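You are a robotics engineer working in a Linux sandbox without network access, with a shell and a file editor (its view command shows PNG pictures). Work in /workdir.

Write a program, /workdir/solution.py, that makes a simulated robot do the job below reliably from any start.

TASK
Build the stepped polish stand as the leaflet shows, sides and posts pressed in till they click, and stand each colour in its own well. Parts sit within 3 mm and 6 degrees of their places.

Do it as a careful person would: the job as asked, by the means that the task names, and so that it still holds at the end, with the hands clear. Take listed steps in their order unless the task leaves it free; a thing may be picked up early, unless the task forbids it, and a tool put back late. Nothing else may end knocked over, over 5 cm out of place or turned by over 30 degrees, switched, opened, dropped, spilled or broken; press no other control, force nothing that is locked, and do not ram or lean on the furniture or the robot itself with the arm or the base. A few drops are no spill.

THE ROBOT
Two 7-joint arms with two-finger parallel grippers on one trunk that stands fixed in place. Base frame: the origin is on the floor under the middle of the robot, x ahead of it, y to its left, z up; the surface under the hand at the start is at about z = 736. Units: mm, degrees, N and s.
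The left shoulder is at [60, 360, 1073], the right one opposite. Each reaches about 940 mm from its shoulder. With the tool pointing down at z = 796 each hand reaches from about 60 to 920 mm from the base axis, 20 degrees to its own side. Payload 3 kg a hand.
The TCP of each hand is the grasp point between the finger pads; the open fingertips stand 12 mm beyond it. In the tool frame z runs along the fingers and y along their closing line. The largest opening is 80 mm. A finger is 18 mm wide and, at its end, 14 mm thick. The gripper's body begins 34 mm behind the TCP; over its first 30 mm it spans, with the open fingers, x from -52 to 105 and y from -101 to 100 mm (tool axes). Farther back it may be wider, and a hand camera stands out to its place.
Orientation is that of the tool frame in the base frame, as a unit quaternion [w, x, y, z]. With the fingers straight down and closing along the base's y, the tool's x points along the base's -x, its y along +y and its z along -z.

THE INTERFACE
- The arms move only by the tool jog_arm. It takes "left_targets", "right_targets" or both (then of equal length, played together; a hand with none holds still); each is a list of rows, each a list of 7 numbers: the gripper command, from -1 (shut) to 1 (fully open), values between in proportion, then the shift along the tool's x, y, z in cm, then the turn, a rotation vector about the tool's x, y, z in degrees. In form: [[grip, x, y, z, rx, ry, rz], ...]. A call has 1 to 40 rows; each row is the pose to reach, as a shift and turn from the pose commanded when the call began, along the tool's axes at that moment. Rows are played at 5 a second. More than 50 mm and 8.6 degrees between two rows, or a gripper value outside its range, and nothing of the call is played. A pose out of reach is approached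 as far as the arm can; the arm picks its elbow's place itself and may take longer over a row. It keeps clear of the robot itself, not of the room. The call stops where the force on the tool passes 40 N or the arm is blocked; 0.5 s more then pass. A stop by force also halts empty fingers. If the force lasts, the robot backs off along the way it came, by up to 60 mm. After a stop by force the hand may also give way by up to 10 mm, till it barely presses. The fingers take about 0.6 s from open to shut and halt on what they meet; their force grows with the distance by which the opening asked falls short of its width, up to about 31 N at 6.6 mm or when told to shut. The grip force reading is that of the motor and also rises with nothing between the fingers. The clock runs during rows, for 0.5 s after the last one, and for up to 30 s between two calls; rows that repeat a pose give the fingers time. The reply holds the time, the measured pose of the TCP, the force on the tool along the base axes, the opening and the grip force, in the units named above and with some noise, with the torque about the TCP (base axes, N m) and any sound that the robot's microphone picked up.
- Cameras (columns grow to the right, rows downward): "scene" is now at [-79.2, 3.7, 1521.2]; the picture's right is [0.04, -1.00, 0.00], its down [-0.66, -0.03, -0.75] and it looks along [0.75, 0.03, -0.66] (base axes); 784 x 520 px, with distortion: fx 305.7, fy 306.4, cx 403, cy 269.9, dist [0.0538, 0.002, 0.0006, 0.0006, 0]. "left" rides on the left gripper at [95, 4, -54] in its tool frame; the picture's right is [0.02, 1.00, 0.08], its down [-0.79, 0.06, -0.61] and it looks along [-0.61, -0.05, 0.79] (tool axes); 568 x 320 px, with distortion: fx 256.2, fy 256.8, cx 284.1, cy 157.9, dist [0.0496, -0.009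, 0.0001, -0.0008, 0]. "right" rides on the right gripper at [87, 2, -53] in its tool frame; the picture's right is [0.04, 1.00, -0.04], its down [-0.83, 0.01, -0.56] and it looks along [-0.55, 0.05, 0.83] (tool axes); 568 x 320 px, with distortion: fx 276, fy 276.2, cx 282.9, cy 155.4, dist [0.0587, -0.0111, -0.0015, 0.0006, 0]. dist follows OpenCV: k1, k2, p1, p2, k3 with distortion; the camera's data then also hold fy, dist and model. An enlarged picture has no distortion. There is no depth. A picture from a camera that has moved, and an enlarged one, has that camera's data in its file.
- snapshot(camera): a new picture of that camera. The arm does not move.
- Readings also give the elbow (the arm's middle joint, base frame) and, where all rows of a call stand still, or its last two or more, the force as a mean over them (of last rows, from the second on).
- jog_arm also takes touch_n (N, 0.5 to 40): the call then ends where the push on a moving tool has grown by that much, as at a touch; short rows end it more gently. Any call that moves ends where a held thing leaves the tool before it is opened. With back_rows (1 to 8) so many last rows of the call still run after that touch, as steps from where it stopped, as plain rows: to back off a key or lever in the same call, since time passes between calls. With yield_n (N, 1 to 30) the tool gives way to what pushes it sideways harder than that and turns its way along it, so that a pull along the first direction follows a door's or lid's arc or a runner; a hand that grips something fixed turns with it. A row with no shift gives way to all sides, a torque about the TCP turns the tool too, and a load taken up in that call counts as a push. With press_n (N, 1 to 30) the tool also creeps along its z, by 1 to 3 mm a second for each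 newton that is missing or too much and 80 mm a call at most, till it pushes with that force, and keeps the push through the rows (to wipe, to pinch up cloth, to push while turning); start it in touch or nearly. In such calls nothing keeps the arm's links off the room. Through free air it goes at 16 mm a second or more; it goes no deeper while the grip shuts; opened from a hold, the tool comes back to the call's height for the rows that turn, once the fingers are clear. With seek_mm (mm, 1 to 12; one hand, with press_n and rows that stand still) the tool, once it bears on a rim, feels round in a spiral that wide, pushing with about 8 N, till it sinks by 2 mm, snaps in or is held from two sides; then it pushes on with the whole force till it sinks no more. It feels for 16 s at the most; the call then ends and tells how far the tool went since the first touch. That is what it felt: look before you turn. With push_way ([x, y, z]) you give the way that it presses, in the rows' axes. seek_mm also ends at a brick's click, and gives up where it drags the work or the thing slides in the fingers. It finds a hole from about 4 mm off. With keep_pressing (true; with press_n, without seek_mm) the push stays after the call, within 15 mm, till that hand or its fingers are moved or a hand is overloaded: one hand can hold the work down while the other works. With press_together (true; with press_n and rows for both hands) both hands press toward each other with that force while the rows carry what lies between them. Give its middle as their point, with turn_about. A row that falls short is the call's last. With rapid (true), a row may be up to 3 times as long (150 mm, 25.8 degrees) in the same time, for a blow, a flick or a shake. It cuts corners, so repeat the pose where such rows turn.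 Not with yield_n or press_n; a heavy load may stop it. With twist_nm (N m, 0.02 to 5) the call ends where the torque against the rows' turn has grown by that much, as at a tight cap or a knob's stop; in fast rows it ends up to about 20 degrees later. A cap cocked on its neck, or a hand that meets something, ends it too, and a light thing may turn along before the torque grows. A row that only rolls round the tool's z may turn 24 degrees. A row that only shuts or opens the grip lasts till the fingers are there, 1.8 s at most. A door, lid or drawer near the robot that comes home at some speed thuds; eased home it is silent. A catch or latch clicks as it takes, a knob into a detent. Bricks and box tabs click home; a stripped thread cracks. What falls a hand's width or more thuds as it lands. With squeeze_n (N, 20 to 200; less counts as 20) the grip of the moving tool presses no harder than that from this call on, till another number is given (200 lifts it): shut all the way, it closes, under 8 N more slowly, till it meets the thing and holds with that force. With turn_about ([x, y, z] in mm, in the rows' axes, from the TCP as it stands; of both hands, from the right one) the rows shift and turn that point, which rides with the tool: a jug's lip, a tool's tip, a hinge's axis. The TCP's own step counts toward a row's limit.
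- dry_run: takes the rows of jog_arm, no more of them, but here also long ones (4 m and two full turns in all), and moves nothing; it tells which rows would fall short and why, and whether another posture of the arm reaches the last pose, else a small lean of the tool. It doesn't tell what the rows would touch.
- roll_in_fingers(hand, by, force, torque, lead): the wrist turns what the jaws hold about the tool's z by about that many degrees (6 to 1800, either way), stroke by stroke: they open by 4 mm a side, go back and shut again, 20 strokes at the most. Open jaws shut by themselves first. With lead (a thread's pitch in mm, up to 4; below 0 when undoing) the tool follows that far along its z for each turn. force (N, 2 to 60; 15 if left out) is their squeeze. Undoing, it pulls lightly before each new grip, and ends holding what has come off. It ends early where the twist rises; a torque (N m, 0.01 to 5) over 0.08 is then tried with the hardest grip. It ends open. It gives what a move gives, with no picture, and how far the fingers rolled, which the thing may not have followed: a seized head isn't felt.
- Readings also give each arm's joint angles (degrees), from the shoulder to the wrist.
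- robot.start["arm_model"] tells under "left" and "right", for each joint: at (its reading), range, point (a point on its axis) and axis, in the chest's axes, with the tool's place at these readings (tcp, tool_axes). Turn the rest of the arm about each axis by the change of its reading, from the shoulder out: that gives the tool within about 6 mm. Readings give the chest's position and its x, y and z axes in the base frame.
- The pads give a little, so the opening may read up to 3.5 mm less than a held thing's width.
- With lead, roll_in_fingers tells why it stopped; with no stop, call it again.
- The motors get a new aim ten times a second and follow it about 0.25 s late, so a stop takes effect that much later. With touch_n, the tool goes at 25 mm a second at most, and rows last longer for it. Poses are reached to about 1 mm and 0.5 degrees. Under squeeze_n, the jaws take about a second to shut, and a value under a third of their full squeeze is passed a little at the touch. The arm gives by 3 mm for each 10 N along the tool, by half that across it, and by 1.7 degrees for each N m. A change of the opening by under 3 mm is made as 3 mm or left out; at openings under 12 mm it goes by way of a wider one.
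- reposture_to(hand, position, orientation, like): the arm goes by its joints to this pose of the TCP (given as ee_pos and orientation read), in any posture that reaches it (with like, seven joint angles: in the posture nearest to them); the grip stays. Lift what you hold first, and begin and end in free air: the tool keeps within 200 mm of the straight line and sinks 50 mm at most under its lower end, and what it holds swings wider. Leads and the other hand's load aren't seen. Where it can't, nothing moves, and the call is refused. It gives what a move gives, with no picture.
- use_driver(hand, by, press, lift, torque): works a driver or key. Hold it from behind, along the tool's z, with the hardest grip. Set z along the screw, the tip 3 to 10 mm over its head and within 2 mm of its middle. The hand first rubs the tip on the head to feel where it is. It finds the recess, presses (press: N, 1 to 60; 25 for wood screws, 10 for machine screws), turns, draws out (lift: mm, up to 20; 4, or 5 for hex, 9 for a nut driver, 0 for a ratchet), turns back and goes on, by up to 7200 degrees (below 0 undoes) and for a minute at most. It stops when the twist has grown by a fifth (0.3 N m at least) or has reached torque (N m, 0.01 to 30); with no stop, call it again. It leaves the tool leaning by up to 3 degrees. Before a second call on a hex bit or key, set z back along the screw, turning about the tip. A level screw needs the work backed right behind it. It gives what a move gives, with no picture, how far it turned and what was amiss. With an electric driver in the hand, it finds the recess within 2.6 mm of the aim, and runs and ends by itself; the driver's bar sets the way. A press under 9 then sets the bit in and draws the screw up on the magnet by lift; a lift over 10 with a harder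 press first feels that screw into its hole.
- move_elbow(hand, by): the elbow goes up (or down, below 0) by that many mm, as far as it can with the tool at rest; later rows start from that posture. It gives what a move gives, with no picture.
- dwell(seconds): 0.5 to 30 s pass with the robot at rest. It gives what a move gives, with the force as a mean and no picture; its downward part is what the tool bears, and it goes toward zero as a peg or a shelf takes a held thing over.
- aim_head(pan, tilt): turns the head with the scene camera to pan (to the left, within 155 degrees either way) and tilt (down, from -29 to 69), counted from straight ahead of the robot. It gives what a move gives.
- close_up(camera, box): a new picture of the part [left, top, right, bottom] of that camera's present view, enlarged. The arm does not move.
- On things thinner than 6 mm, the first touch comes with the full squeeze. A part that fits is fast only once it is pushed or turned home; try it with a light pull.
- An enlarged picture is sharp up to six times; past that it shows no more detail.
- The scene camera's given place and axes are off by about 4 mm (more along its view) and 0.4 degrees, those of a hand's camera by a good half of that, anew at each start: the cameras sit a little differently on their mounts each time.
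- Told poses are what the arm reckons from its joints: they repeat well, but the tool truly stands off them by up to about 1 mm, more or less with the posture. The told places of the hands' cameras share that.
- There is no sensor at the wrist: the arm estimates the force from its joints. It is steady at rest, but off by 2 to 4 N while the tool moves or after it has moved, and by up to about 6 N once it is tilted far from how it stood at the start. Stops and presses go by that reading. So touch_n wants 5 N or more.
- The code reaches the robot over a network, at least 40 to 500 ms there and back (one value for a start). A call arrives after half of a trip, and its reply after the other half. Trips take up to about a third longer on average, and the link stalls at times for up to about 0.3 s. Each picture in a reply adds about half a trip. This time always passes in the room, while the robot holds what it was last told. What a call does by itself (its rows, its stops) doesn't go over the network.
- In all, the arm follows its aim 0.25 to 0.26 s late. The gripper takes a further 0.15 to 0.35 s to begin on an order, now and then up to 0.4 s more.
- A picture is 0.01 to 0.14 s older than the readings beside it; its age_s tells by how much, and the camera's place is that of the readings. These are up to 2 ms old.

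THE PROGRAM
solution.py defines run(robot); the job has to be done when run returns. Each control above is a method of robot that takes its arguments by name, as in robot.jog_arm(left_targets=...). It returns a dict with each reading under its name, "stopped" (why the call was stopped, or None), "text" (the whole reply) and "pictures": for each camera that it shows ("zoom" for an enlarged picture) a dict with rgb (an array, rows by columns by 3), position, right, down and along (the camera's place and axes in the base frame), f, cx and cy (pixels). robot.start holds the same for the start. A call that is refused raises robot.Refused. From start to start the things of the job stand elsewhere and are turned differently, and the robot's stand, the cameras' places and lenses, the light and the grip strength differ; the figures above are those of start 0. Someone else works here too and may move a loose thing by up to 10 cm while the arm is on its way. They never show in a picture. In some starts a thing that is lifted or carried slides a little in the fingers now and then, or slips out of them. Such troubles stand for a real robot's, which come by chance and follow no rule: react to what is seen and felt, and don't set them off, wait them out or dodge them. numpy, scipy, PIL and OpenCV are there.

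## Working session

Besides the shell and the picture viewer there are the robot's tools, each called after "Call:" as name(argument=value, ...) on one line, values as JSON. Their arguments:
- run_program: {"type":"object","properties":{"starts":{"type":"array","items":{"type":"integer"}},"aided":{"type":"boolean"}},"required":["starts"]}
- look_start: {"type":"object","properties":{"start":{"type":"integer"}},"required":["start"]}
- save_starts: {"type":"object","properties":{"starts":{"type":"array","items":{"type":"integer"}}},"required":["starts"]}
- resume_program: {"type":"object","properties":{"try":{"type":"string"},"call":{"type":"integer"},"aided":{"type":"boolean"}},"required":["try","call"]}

Start 0 reads:
time_s: 0.0
left_ee_pos: [509.6, 108.3, 995.8]
left_orientation: [0.0, 0.0, 1.0, 0.0]
left_force: [0.0, 0.0, 0.0]
left_moment: [0.0, 0.0, 0.0]
left_finger_gap: 79.9
left_finger_force: 0.1
left_joint angles: [21.4, -0.1, 7.9, 130.6, 0.0, 49.6, 29.3]
left_elbow: [131.1, 320.1, 1389.1]
right_ee_pos: [534.4, -299.9, 1057.6]
right_orientation: [-0.001, 0.001, 1.0, 0.001]
right_force: [0.0, 0.0, 0.0]
right_moment: [0.0, 0.0, 0.0]
right_finger_gap: 79.9
right_finger_force: 0.1
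right_joint angles: [2.3, -11.0, 4.7, 133.0, 1.2, 58.0, 6.4]
right_elbow: [80.0, -352.0, 1399.0]
chest position: [-0.3, 0.1, 1073.1]
chest axes: [[1.0, 0.0005, 0.0], [-0.0005, 1.0, 0.0], [0.0, 0.0, 1.0]]
head pan, tilt: [2.5, 41.6]
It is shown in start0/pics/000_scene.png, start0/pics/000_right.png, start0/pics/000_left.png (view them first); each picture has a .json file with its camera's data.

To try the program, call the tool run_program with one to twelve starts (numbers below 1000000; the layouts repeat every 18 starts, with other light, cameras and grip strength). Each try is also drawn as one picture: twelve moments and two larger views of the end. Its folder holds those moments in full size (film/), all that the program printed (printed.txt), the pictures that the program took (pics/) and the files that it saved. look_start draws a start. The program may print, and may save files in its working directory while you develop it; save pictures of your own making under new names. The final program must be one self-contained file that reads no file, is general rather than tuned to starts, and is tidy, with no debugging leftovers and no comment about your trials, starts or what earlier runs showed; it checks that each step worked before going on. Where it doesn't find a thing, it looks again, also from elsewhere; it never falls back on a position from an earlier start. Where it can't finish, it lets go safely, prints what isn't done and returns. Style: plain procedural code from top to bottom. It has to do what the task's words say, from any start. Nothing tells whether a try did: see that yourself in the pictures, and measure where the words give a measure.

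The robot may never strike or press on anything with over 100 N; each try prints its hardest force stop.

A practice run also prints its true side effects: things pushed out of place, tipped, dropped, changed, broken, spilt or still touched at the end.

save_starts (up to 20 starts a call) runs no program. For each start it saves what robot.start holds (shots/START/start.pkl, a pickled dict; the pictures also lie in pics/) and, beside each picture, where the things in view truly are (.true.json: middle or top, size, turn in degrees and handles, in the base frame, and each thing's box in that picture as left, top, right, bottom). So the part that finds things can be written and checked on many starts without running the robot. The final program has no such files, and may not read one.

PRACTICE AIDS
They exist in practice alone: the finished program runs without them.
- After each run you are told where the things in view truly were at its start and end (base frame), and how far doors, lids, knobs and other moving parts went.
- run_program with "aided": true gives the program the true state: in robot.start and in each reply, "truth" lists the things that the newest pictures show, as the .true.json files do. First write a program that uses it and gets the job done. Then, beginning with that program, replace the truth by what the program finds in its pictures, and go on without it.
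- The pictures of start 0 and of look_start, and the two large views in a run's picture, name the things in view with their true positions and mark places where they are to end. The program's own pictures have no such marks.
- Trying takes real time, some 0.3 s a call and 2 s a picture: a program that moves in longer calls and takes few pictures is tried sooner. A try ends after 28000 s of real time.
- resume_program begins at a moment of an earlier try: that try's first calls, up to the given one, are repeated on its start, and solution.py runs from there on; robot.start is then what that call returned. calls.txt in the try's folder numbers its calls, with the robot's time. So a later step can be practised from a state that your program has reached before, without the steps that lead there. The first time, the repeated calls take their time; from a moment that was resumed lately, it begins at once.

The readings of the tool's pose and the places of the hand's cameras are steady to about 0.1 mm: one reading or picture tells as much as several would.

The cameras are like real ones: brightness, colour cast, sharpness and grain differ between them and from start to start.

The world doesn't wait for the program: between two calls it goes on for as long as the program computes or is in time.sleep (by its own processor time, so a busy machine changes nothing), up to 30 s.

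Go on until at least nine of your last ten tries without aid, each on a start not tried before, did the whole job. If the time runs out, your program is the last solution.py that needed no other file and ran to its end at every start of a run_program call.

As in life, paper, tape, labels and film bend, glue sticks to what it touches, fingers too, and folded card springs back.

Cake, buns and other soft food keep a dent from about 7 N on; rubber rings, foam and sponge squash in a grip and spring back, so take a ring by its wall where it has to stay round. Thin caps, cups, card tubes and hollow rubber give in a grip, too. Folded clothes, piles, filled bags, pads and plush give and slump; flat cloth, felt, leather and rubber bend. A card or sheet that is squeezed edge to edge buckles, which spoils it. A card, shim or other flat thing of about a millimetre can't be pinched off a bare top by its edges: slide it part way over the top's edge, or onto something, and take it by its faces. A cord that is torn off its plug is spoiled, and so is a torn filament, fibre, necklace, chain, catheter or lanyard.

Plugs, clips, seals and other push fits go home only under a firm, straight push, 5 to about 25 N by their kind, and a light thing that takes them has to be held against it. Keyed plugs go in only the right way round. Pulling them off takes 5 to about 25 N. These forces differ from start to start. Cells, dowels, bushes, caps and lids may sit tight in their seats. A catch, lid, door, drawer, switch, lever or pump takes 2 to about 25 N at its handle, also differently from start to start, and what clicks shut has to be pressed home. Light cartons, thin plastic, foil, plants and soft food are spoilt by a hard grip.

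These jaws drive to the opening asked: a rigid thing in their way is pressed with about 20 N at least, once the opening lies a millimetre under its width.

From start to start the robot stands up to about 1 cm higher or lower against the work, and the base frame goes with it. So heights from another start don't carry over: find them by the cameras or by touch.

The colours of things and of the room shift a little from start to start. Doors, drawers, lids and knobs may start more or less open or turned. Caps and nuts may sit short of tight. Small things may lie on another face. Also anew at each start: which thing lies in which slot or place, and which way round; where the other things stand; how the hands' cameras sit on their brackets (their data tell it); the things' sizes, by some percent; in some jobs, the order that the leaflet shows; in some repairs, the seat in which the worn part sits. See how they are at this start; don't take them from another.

```bash
cd /workdir && ls -laR . | head -50 && cat start0/pics/*.json; nproc; free -g
```

```text
.:
total 16
drwxr-xr-x  4 agent agent 4096 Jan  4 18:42 .
drwxr-xr-x 22 root  root  4096 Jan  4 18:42 ..
drwxr-xr-x  2 agent agent 4096 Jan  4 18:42 pics
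drwxr-xr-x  3 agent agent 4096 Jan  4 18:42 start0

./pics:
total 8
drwxr-xr-x 2 agent agent 4096 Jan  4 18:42 .
drwxr-xr-x 4 agent agent 4096 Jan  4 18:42 ..

./start0:
total 12
drwxr-xr-x 3 agent agent 4096 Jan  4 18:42 .
drwxr-xr-x 4 agent agent 4096 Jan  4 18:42 ..
drwxr-xr-x 2 agent agent 4096 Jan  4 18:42 pics

./start0/pics:
total 1132
drwxr-xr-x 2 agent agent   4096 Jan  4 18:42 .
drwxr-xr-x 3 agent agent   4096 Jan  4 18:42 ..
-rw-r--r-- 1 agent agent    273 Jan  1  1970 000_left.json
-rw-r--r-- 1 agent agent 294877 Jan  1  1970 000_left.png
-rw-r--r-- 1 agent agent    276 Jan  1  1970 000_right.json
-rw-r--r-- 1 agent agent 293136 Jan  1  1970 000_right.png
-rw-r--r-- 1 agent agent    269 Jan  1  1970 000_scene.json
-rw-r--r-- 1 agent agent 548002 Jan  1  1970 000_scene.png
{"position": [414.1, 112.1, 1050.0], "right": [-0.019, 0.9966, -0.0792], "down": [0.7891, 0.0636, 0.611], "along": [0.614, -0.0509, -0.7877], "f": 256.2, "cx": 284.1, "cy": 157.9, "fy": 256.8, "dist": [0.0496, -0.009, 0.0001, -0.0008, 0], "model": "radial", "age_s": 0.041}{"position": [447.8, -297.6, 1110.6], "right": [-0.0371, 0.9986, 0.0379], "down": [0.8325, 0.0099, 0.5539], "along": [0.5526, 0.0521, -0.8318], "f": 276.0, "cx": 282.9, "cy": 155.4, "fy": 276.2, "dist": [0.0587, -0.0111, -0.0015, 0.0006, 0], "model": "radial", "age_s": 0.041}{"position": [-79.2, 3.7, 1521.2], "right": [0.0439, -0.999, 0.0], "down": [-0.6632, -0.0292, -0.7478], "along": [0.7471, 0.0329, -0.6639], "f": 305.7, "cx": 403.0, "cy": 269.9, "fy": 306.4, "dist": [0.0538, 0.002, 0.0006, 0.0006, 0], "model": "radial", "age_s": 0.041}2
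               total        used        free      shared  buff/cache   available
Mem:               3           0           3           0           0           3
Swap:              0           0           0
```

View /workdir/start0/pics/000_scene.png

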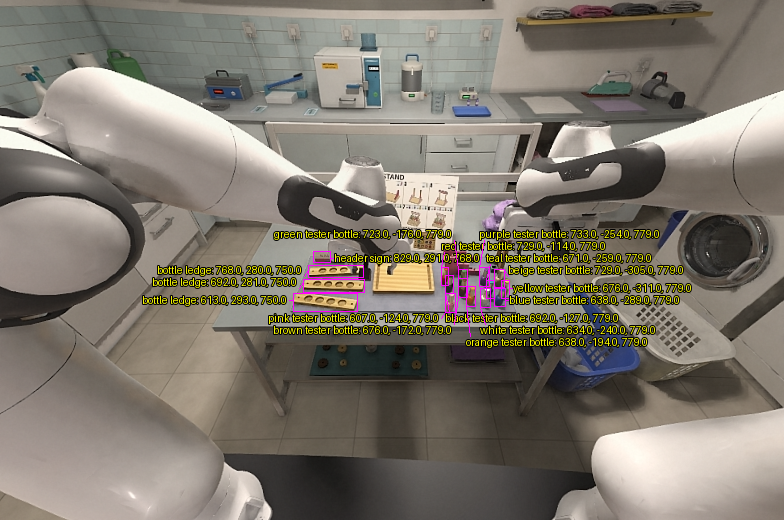

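View /workdir/start0/pics/000_right.png

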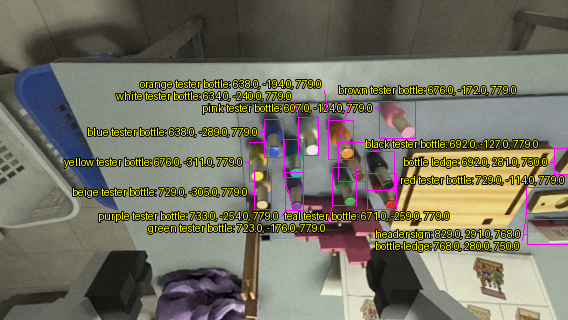

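View /workdir/start0/pics/000_left.png

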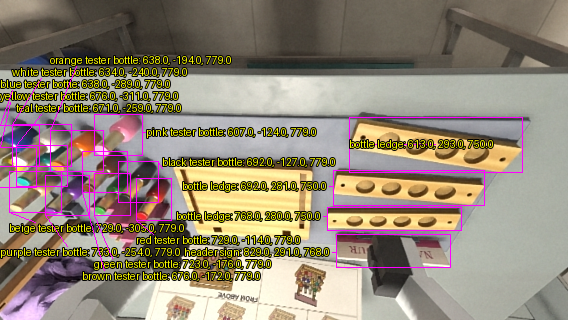

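Call:
save_starts(starts=[0,1,2,3,4,5,6,7,8,9,10,11,12,13,14,15,16,17])

```text
shots/0: start.pkl, pics/000_scene.true.json, pics/000_right.true.json, pics/000_left.true.json
shots/1: start.pkl, pics/000_scene.true.json, pics/000_right.true.json, pics/000_left.true.json
shots/2: start.pkl, pics/000_scene.true.json, pics/000_right.true.json, pics/000_left.true.json
shots/3: start.pkl, pics/000_scene.true.json, pics/000_right.true.json, pics/000_left.true.json
shots/4: start.pkl, pics/000_scene.true.json, pics/000_right.true.json, pics/000_left.true.json
shots/5: start.pkl, pics/000_scene.true.json, pics/000_right.true.json, pics/000_left.true.json
shots/6: start.pkl, pics/000_scene.true.json, pics/000_right.true.json, pics/000_left.true.json
shots/7: start.pkl, pics/000_scene.true.json, pics/000_right.true.json, pics/000_left.true.json
shots/8: start.pkl, pics/000_scene.true.json, pics/000_right.true.json, pics/000_left.true.json
shots/9: start.pkl, pics/000_scene.true.json, pics/000_right.true.json, pics/000_left.true.json
shots/10: start.pkl, pics/000_scene.true.json, pics/000_right.true.json, pics/000_left.true.json
shots/11: start.pkl, pics/000_scene.true.json, pics/000_right.true.json, pics/000_left.true.json
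shots/12: start.pkl, pics/000_scene.true.json, pics/000_right.true.json, pics/000_left.true.json
shots/13: start.pkl, pics/000_scene.true.json, pics/000_right.true.json, pics/000_left.true.json
shots/14: start.pkl, pics/000_scene.true.json, pics/000_right.true.json, pics/000_left.true.json
shots/15: start.pkl, pics/000_scene.true.json, pics/000_right.true.json, pics/000_left.true.json
shots/16: start.pkl, pics/000_scene.true.json, pics/000_right.true.json, pics/000_left.true.json
shots/17: start.pkl, pics/000_scene.true.json, pics/000_right.true.json, pics/000_left.true.json
```

```bash
cd /workdir && ls shots/0 shots/0/pics && python3 -c "
import json,pickle
for c in ['scene','left','right']:
    d=json.load(open(f'shots/0/pics/000_{c}.true.json'))
    print(c, type(d))
    if isinstance(d,dict):
        for k,v in d.items():
            if isinstance(v,list):
                for t in v: print('  ',k,t)
            else: print(k,v)
    else:
        for t in d: print('  ',t)
s=pickle.load(open('shots/0/start.pkl','rb'))
for k,v in s.items():
    if k!='pictures': print(k,':',v)
print({k:{a:(b if a!='rgb' else b.shape) for a,b in v.items()} for k,v in s['pictures'].items()})
"; python3 -V; python3 -c "import cv2,scipy,numpy;print(cv2.__version__,scipy.__version__,numpy.__version__)"; pip list 2>/dev/null
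```

```text
shots/0:
pics
start.pkl

shots/0/pics:
000_left.json
000_left.png
000_left.true.json
000_right.json
000_right.png
000_right.true.json
000_scene.json
000_scene.png
000_scene.true.json
scene <class 'dict'>
time_s 0.0
   things {'name': 'header sign', 'centre': [829.0, 291.0, 768.0], 'size': [186.0, 5.0, 50.0], 'yaw': 92.0, 'tilt': 0, 'foot_top_z': [743.0, 793.0], 'box': [313, 251, 330, 262]}
   things {'name': 'bottle ledge', 'centre': [613.0, 293.0, 750.0], 'size': [210.0, 41.0, 13.0], 'yaw': 83.0, 'tilt': 0, 'foot_top_z': [743.0, 756.0], 'box': [293, 293, 357, 311]}
   things {'name': 'black tester bottle', 'centre': [692.0, -127.0, 779.0], 'size': [27.0, 27.0, 71.0], 'yaw': 102.0, 'tilt': 0, 'foot_top_z': [743.0, 814.0], 'box': [445, 275, 453, 293]}
   things {'name': 'beige tester bottle', 'centre': [729.0, -305.0, 779.0], 'size': [27.0, 27.0, 71.0], 'yaw': -9.0, 'tilt': 0, 'foot_top_z': [743.0, 814.0], 'box': [494, 269, 504, 287]}
   things {'name': 'pink tester bottle', 'centre': [607.0, -124.0, 779.0], 'size': [27.0, 27.0, 71.0], 'yaw': -77.0, 'tilt': 0, 'foot_top_z': [743.0, 814.0], 'box': [445, 293, 455, 312]}
   things {'name': 'red tester bottle', 'centre': [729.0, -114.0, 779.0], 'size': [27.0, 27.0, 71.0], 'yaw': 50.0, 'tilt': 0, 'foot_top_z': [743.0, 814.0], 'box': [441, 267, 448, 285]}
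   things {'name': 'bottle ledge', 'centre': [692.0, 281.0, 750.0], 'size': [210.0, 41.0, 13.0], 'yaw': 90.0, 'tilt': 0, 'foot_top_z': [743.0, 756.0], 'box': [303, 279, 364, 292]}
   things {'name': 'teal tester bottle', 'centre': [671.0, -259.0, 779.0], 'size': [27.0, 27.0, 71.0], 'yaw': -120.0, 'tilt': 0, 'foot_top_z': [743.0, 814.0], 'box': [486, 280, 494, 298]}
   things {'name': 'yellow tester bottle', 'centre': [676.0, -311.0, 779.0], 'size': [27.0, 27.0, 71.0], 'yaw': -32.0, 'tilt': 0, 'foot_top_z': [743.0, 814.0], 'box': [501, 280, 509, 298]}
   things {'name': 'blue tester bottle', 'centre': [638.0, -289.0, 779.0], 'size': [27.0, 27.0, 71.0], 'yaw': 62.0, 'tilt': 0, 'foot_top_z': [743.0, 814.0], 'box': [494, 288, 505, 306]}
   things {'name': 'purple tester bottle', 'centre': [733.0, -254.0, 779.0], 'size': [27.0, 27.0, 71.0], 'yaw': 60.0, 'tilt': 0, 'foot_top_z': [743.0, 814.0], 'box': [479, 267, 489, 286]}
   things {'name': 'bottle ledge', 'centre': [768.0, 280.0, 750.0], 'size': [210.0, 41.0, 13.0], 'yaw': 97.0, 'tilt': 0, 'foot_top_z': [743.0, 756.0], 'box': [308, 265, 363, 277]}
   things {'name': 'green tester bottle', 'centre': [723.0, -176.0, 779.0], 'size': [27.0, 27.0, 71.0], 'yaw': 109.0, 'tilt': 0, 'foot_top_z': [743.0, 814.0], 'box': [458, 269, 467, 286]}
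   things {'name': 'white tester bottle', 'centre': [634.0, -240.0, 779.0], 'size': [27.0, 27.0, 71.0], 'yaw': -39.0, 'tilt': 0, 'foot_top_z': [743.0, 814.0], 'box': [480, 288, 490, 307]}
   things {'name': 'brown tester bottle', 'centre': [676.0, -172.0, 779.0], 'size': [27.0, 27.0, 71.0], 'yaw': -115.0, 'tilt': 0, 'foot_top_z': [743.0, 814.0], 'box': [458, 278, 467, 297]}
   things {'name': 'orange tester bottle', 'centre': [638.0, -194.0, 779.0], 'size': [27.0, 27.0, 71.0], 'yaw': 77.0, 'tilt': 0, 'foot_top_z': [743.0, 814.0], 'box': [466, 286, 475, 306]}
left <class 'dict'>
time_s 0.0
   things {'name': 'header sign', 'centre': [829.0, 291.0, 768.0], 'size': [186.0, 5.0, 50.0], 'yaw': 92.0, 'tilt': 0, 'foot_top_z': [743.0, 793.0], 'box': [336, 234, 450, 267]}
   things {'name': 'bottle ledge', 'centre': [613.0, 293.0, 750.0], 'size': [210.0, 41.0, 13.0], 'yaw': 83.0, 'tilt': 0, 'foot_top_z': [743.0, 756.0], 'box': [349, 117, 522, 172]}
   things {'name': 'black tester bottle', 'centre': [692.0, -127.0, 779.0], 'size': [27.0, 27.0, 71.0], 'yaw': 102.0, 'tilt': 0, 'foot_top_z': [743.0, 814.0], 'box': [118, 161, 158, 202]}
   things {'name': 'beige tester bottle', 'centre': [729.0, -305.0, 779.0], 'size': [27.0, 27.0, 71.0], 'yaw': -9.0, 'tilt': 0, 'foot_top_z': [743.0, 814.0], 'box': [9, 171, 61, 212]}
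   things {'name': 'pink tester bottle', 'centre': [607.0, -124.0, 779.0], 'size': [27.0, 27.0, 71.0], 'yaw': -77.0, 'tilt': 0, 'foot_top_z': [743.0, 814.0], 'box': [94, 114, 142, 155]}
   things {'name': 'red tester bottle', 'centre': [729.0, -114.0, 779.0], 'size': [27.0, 27.0, 71.0], 'yaw': 50.0, 'tilt': 0, 'foot_top_z': [743.0, 814.0], 'box': [136, 178, 171, 220]}
   things {'name': 'bottle ledge', 'centre': [692.0, 281.0, 750.0], 'size': [210.0, 41.0, 13.0], 'yaw': 90.0, 'tilt': 0, 'foot_top_z': [743.0, 756.0], 'box': [333, 170, 484, 205]}
   things {'name': 'teal tester bottle', 'centre': [671.0, -259.0, 779.0], 'size': [27.0, 27.0, 71.0], 'yaw': -120.0, 'tilt': 0, 'foot_top_z': [743.0, 814.0], 'box': [16, 145, 67, 186]}
   things {'name': 'yellow tester bottle', 'centre': [676.0, -311.0, 779.0], 'size': [27.0, 27.0, 71.0], 'yaw': -32.0, 'tilt': 0, 'foot_top_z': [743.0, 814.0], 'box': [-15, 147, 36, 187]}
   things {'name': 'blue tester bottle', 'centre': [638.0, -289.0, 779.0], 'size': [27.0, 27.0, 71.0], 'yaw': 62.0, 'tilt': 0, 'foot_top_z': [743.0, 814.0], 'box': [-15, 125, 39, 166]}
   things {'name': 'purple tester bottle', 'centre': [733.0, -254.0, 779.0], 'size': [27.0, 27.0, 71.0], 'yaw': 60.0, 'tilt': 0, 'foot_top_z': [743.0, 814.0], 'box': [45, 175, 89, 215]}
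   things {'name': 'bottle ledge', 'centre': [768.0, 280.0, 750.0], 'size': [210.0, 41.0, 13.0], 'yaw': 97.0, 'tilt': 0, 'foot_top_z': [743.0, 756.0], 'box': [327, 207, 461, 230]}
   things {'name': 'green tester bottle', 'centre': [723.0, -176.0, 779.0], 'size': [27.0, 27.0, 71.0], 'yaw': 109.0, 'tilt': 0, 'foot_top_z': [743.0, 814.0], 'box': [94, 173, 130, 215]}
   things {'name': 'white tester bottle', 'centre': [634.0, -240.0, 779.0], 'size': [27.0, 27.0, 71.0], 'yaw': -39.0, 'tilt': 0, 'foot_top_z': [743.0, 814.0], 'box': [12, 124, 71, 166]}
   things {'name': 'brown tester bottle', 'centre': [676.0, -172.0, 779.0], 'size': [27.0, 27.0, 71.0], 'yaw': -115.0, 'tilt': 0, 'foot_top_z': [743.0, 814.0], 'box': [82, 151, 127, 192]}
   things {'name': 'orange tester bottle', 'centre': [638.0, -194.0, 779.0], 'size': [27.0, 27.0, 71.0], 'yaw': 77.0, 'tilt': 0, 'foot_top_z': [743.0, 814.0], 'box': [50, 130, 103, 171]}
right <class 'dict'>
time_s 0.0
   things {'name': 'header sign', 'centre': [829.0, 291.0, 768.0], 'size': [186.0, 5.0, 50.0], 'yaw': 92.0, 'tilt': 0, 'foot_top_z': [743.0, 793.0], 'box': [527, 219, 589, 244]}
   things {'name': 'bottle ledge', 'centre': [613.0, 293.0, 750.0], 'size': [210.0, 41.0, 13.0], 'yaw': 83.0, 'tilt': 0, 'foot_top_z': [743.0, 756.0]}
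   things {'name': 'black tester bottle', 'centre': [692.0, -127.0, 779.0], 'size': [27.0, 27.0, 71.0], 'yaw': 102.0, 'tilt': 0, 'foot_top_z': [743.0, 814.0], 'box': [365, 151, 394, 190]}
   things {'name': 'beige tester bottle', 'centre': [729.0, -305.0, 779.0], 'size': [27.0, 27.0, 71.0], 'yaw': -9.0, 'tilt': 0, 'foot_top_z': [743.0, 814.0], 'box': [254, 169, 271, 209]}
   things {'name': 'pink tester bottle', 'centre': [607.0, -124.0, 779.0], 'size': [27.0, 27.0, 71.0], 'yaw': -77.0, 'tilt': 0, 'foot_top_z': [743.0, 814.0], 'box': [379, 101, 415, 138]}
   things {'name': 'red tester bottle', 'centre': [729.0, -114.0, 779.0], 'size': [27.0, 27.0, 71.0], 'yaw': 50.0, 'tilt': 0, 'foot_top_z': [743.0, 814.0], 'box': [367, 173, 396, 209]}
   things {'name': 'bottle ledge', 'centre': [692.0, 281.0, 750.0], 'size': [210.0, 41.0, 13.0], 'yaw': 90.0, 'tilt': 0, 'foot_top_z': [743.0, 756.0], 'box': [554, 148, 589, 174]}
   things {'name': 'teal tester bottle', 'centre': [671.0, -259.0, 779.0], 'size': [27.0, 27.0, 71.0], 'yaw': -120.0, 'tilt': 0, 'foot_top_z': [743.0, 814.0], 'box': [284, 139, 303, 177]}
   things {'name': 'yellow tester bottle', 'centre': [676.0, -311.0, 779.0], 'size': [27.0, 27.0, 71.0], 'yaw': -32.0, 'tilt': 0, 'foot_top_z': [743.0, 814.0], 'box': [249, 142, 267, 181]}
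   things {'name': 'blue tester bottle', 'centre': [638.0, -289.0, 779.0], 'size': [27.0, 27.0, 71.0], 'yaw': 62.0, 'tilt': 0, 'foot_top_z': [743.0, 814.0], 'box': [264, 119, 283, 157]}
   things {'name': 'purple tester bottle', 'centre': [733.0, -254.0, 779.0], 'size': [27.0, 27.0, 71.0], 'yaw': 60.0, 'tilt': 0, 'foot_top_z': [743.0, 814.0], 'box': [285, 172, 303, 210]}
   things {'name': 'bottle ledge', 'centre': [768.0, 280.0, 750.0], 'size': [210.0, 41.0, 13.0], 'yaw': 97.0, 'tilt': 0, 'foot_top_z': [743.0, 756.0], 'box': [526, 187, 589, 213]}
   things {'name': 'green tester bottle', 'centre': [723.0, -176.0, 779.0], 'size': [27.0, 27.0, 71.0], 'yaw': 109.0, 'tilt': 0, 'foot_top_z': [743.0, 814.0], 'box': [332, 167, 356, 205]}
   things {'name': 'white tester bottle', 'centre': [634.0, -240.0, 779.0], 'size': [27.0, 27.0, 71.0], 'yaw': -39.0, 'tilt': 0, 'foot_top_z': [743.0, 814.0], 'box': [298, 117, 318, 155]}
   things {'name': 'brown tester bottle', 'centre': [676.0, -172.0, 779.0], 'size': [27.0, 27.0, 71.0], 'yaw': -115.0, 'tilt': 0, 'foot_top_z': [743.0, 814.0], 'box': [338, 142, 365, 181]}
   things {'name': 'orange tester bottle', 'centre': [638.0, -194.0, 779.0], 'size': [27.0, 27.0, 71.0], 'yaw': 77.0, 'tilt': 0, 'foot_top_z': [743.0, 814.0], 'box': [328, 120, 353, 159]}
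stopped : None
text : time_s: 0.0
left_ee_pos: [509.6, 108.3, 995.8]
left_orientation: [0.0, 0.0, 1.0, 0.0]
left_force: [0.0, 0.0, 0.0]
left_moment: [0.0, 0.0, 0.0]
left_finger_gap: 79.9
left_finger_force: 0.1
left_joint angles: [21.4, -0.1, 7.9, 130.6, 0.0, 49.6, 29.3]
left_elbow: [131.1, 320.1, 1389.1]
right_ee_pos: [534.4, -299.9, 1057.6]
right_orientation: [-0.001, 0.001, 1.0, 0.001]
right_force: [0.0, 0.0, 0.0]
right_moment: [0.0, 0.0, 0.0]
right_finger_gap: 79.9
right_finger_force: 0.1
right_joint angles: [2.3, -11.0, 4.7, 133.0, 1.2, 58.0, 6.4]
right_elbow: [80.0, -352.0, 1399.0]
chest position: [-0.3, 0.1, 1073.1]
chest axes: [[1.0, 0.0005, 0.0], [-0.0005, 1.0, 0.0], [0.0, 0.0, 1.0]]
head pan, tilt: [2.5, 41.6]
time_s : 0.0
left_ee_pos : [509.6, 108.3, 995.8]
left_orientation : [0.0, 0.0, 1.0, 0.0]
left_force : [0.0, 0.0, 0.0]
left_moment : [0.0, 0.0, 0.0]
left_finger_gap : 79.9
left_finger_force : 0.1
left_joint angles : [21.4, -0.1, 7.9, 130.6, 0.0, 49.6, 29.3]
left_elbow : [131.1, 320.1, 1389.1]
right_ee_pos : [534.4, -299.9, 1057.6]
right_orientation : [-0.001, 0.001, 1.0, 0.001]
right_force : [0.0, 0.0, 0.0]
right_moment : [0.0, 0.0, 0.0]
right_finger_gap : 79.9
right_finger_force : 0.1
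right_joint angles : [2.3, -11.0, 4.7, 133.0, 1.2, 58.0, 6.4]
right_elbow : [80.0, -352.0, 1399.0]
chest position : [-0.3, 0.1, 1073.1]
chest axes : [[1.0, 0.0005, 0.0], [-0.0005, 1.0, 0.0], [0.0, 0.0, 1.0]]
head pan, tilt : [2.5, 41.6]
arm_model : {'left': {'at': [21.39, -0.1, 7.87, 130.56, 0.0, 49.6, 29.27], 'range': [[-164.0, 164.0], [-99.0, 99.0], [-164.0, 164.0], [6.0, 174.0], [-164.0, 164.0], [-33.0, 179.0], [-209.0, 119.0]], 'point': [[60.0, 360.0, 0.0], [60.0, 360.0, 0.0], [59.5, 360.2, 316.0], [131.4, 319.9, 316.1], [433.1, 150.9, 129.7], [433.1, 150.9, 129.7], [509.7, 108.0, 22.7]], 'axis': [[0.0, 0.0, -1.0], [0.3648, 0.9311, 0.0], [0.0017, -0.0006, -1.0], [0.4889, 0.8724, 0.0002], [-0.6638, 0.3718, 0.6489], [0.4889, 0.8723, 0.0003], [0.0007, -0.0008, 1.0]], 'slides': [False, False, False, False, False, False, False], 'tcp': [509.7, 108.0, -77.3], 'tool_axes': [[-1.0, 0.0, 0.0007], [0.0, 1.0, 0.0008], [-0.0007, 0.0008, -1.0]]}, 'right': {'at': [2.27, -10.97, 4.73, 133.01, 1.16, 57.97, 6.39], 'range': [[-164.0, 164.0], [-99.0, 99.0], [-164.0, 164.0], [6.0, 174.0], [-164.0, 164.0], [-33.0, 179.0], [-209.0, 119.0]], 'point': [[60.0, -360.0, 0.0], [60.0, -360.0, 0.0], [-0.1, -362.4, 310.2], [80.3, -352.4, 325.9], [447.1, -310.0, 191.8], [447.1, -310.0, 191.8], [534.4, -300.2, 84.8]], 'axis': [[0.0, 0.0, 1.0], [-0.0397, 0.9992, 0.0], [-0.1901, -0.0075, 0.9817], [-0.1204, 0.9926, -0.0157], [0.8421, 0.0938, -0.5311], [-0.1097, 0.994, 0.0015], [-0.001, 0.0014, -1.0]], 'slides': [False, False, False, False, False, False, False], 'tcp': [534.3, -300.1, -15.2], 'tool_axes': [[-1.0, 0.0015, 0.001], [0.0015, 1.0, 0.0014], [-0.001, 0.0014, -1.0]]}}
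{'scene': {'position': array([ -79.2,    3.7, 1521.2]), 'right': array([ 0.0439, -0.999 ,  0.    ]), 'down': array([-0.6632, -0.0292, -0.7478]), 'along': array([ 0.7471,  0.0329, -0.6639]), 'f': 305.7, 'cx': 403.0, 'cy': 269.9, 'fy': 306.4, 'dist': array([0.0538, 0.002 , 0.0006, 0.0006, 0.    ]), 'model': 'radial', 'age_s': 0.041, 'rgb': (520, 784, 3)}, 'right': {'position': array([ 447.8, -297.6, 1110.6]), 'right': array([-0.0371,  0.9986,  0.0379]), 'down': array([0.8325, 0.0099, 0.5539]), 'along': array([ 0.5526,  0.0521, -0.8318]), 'f': 276.0, 'cx': 282.9, 'cy': 155.4, 'fy': 276.2, 'dist': array([ 0.0587, -0.0111, -0.0015,  0.0006,  0.    ]), 'model': 'radial', 'age_s': 0.041, 'rgb': (320, 568, 3)}, 'left': {'position': array([ 414.1,  112.1, 1050. ]), 'right': array([-0.019 ,  0.9966, -0.0792]), 'down': array([0.7891, 0.0636, 0.611 ]), 'along': array([ 0.614 , -0.0509, -0.7877]), 'f': 256.2, 'cx': 284.1, 'cy': 157.9, 'fy': 256.8, 'dist': array([ 0.0496, -0.009 ,  0.0001, -0.0008,  0.    ]), 'model': 'radial', 'age_s': 0.041, 'rgb': (320, 568, 3)}}
Python 3.13.15
4.12.0 1.16.1 2.3.5
```

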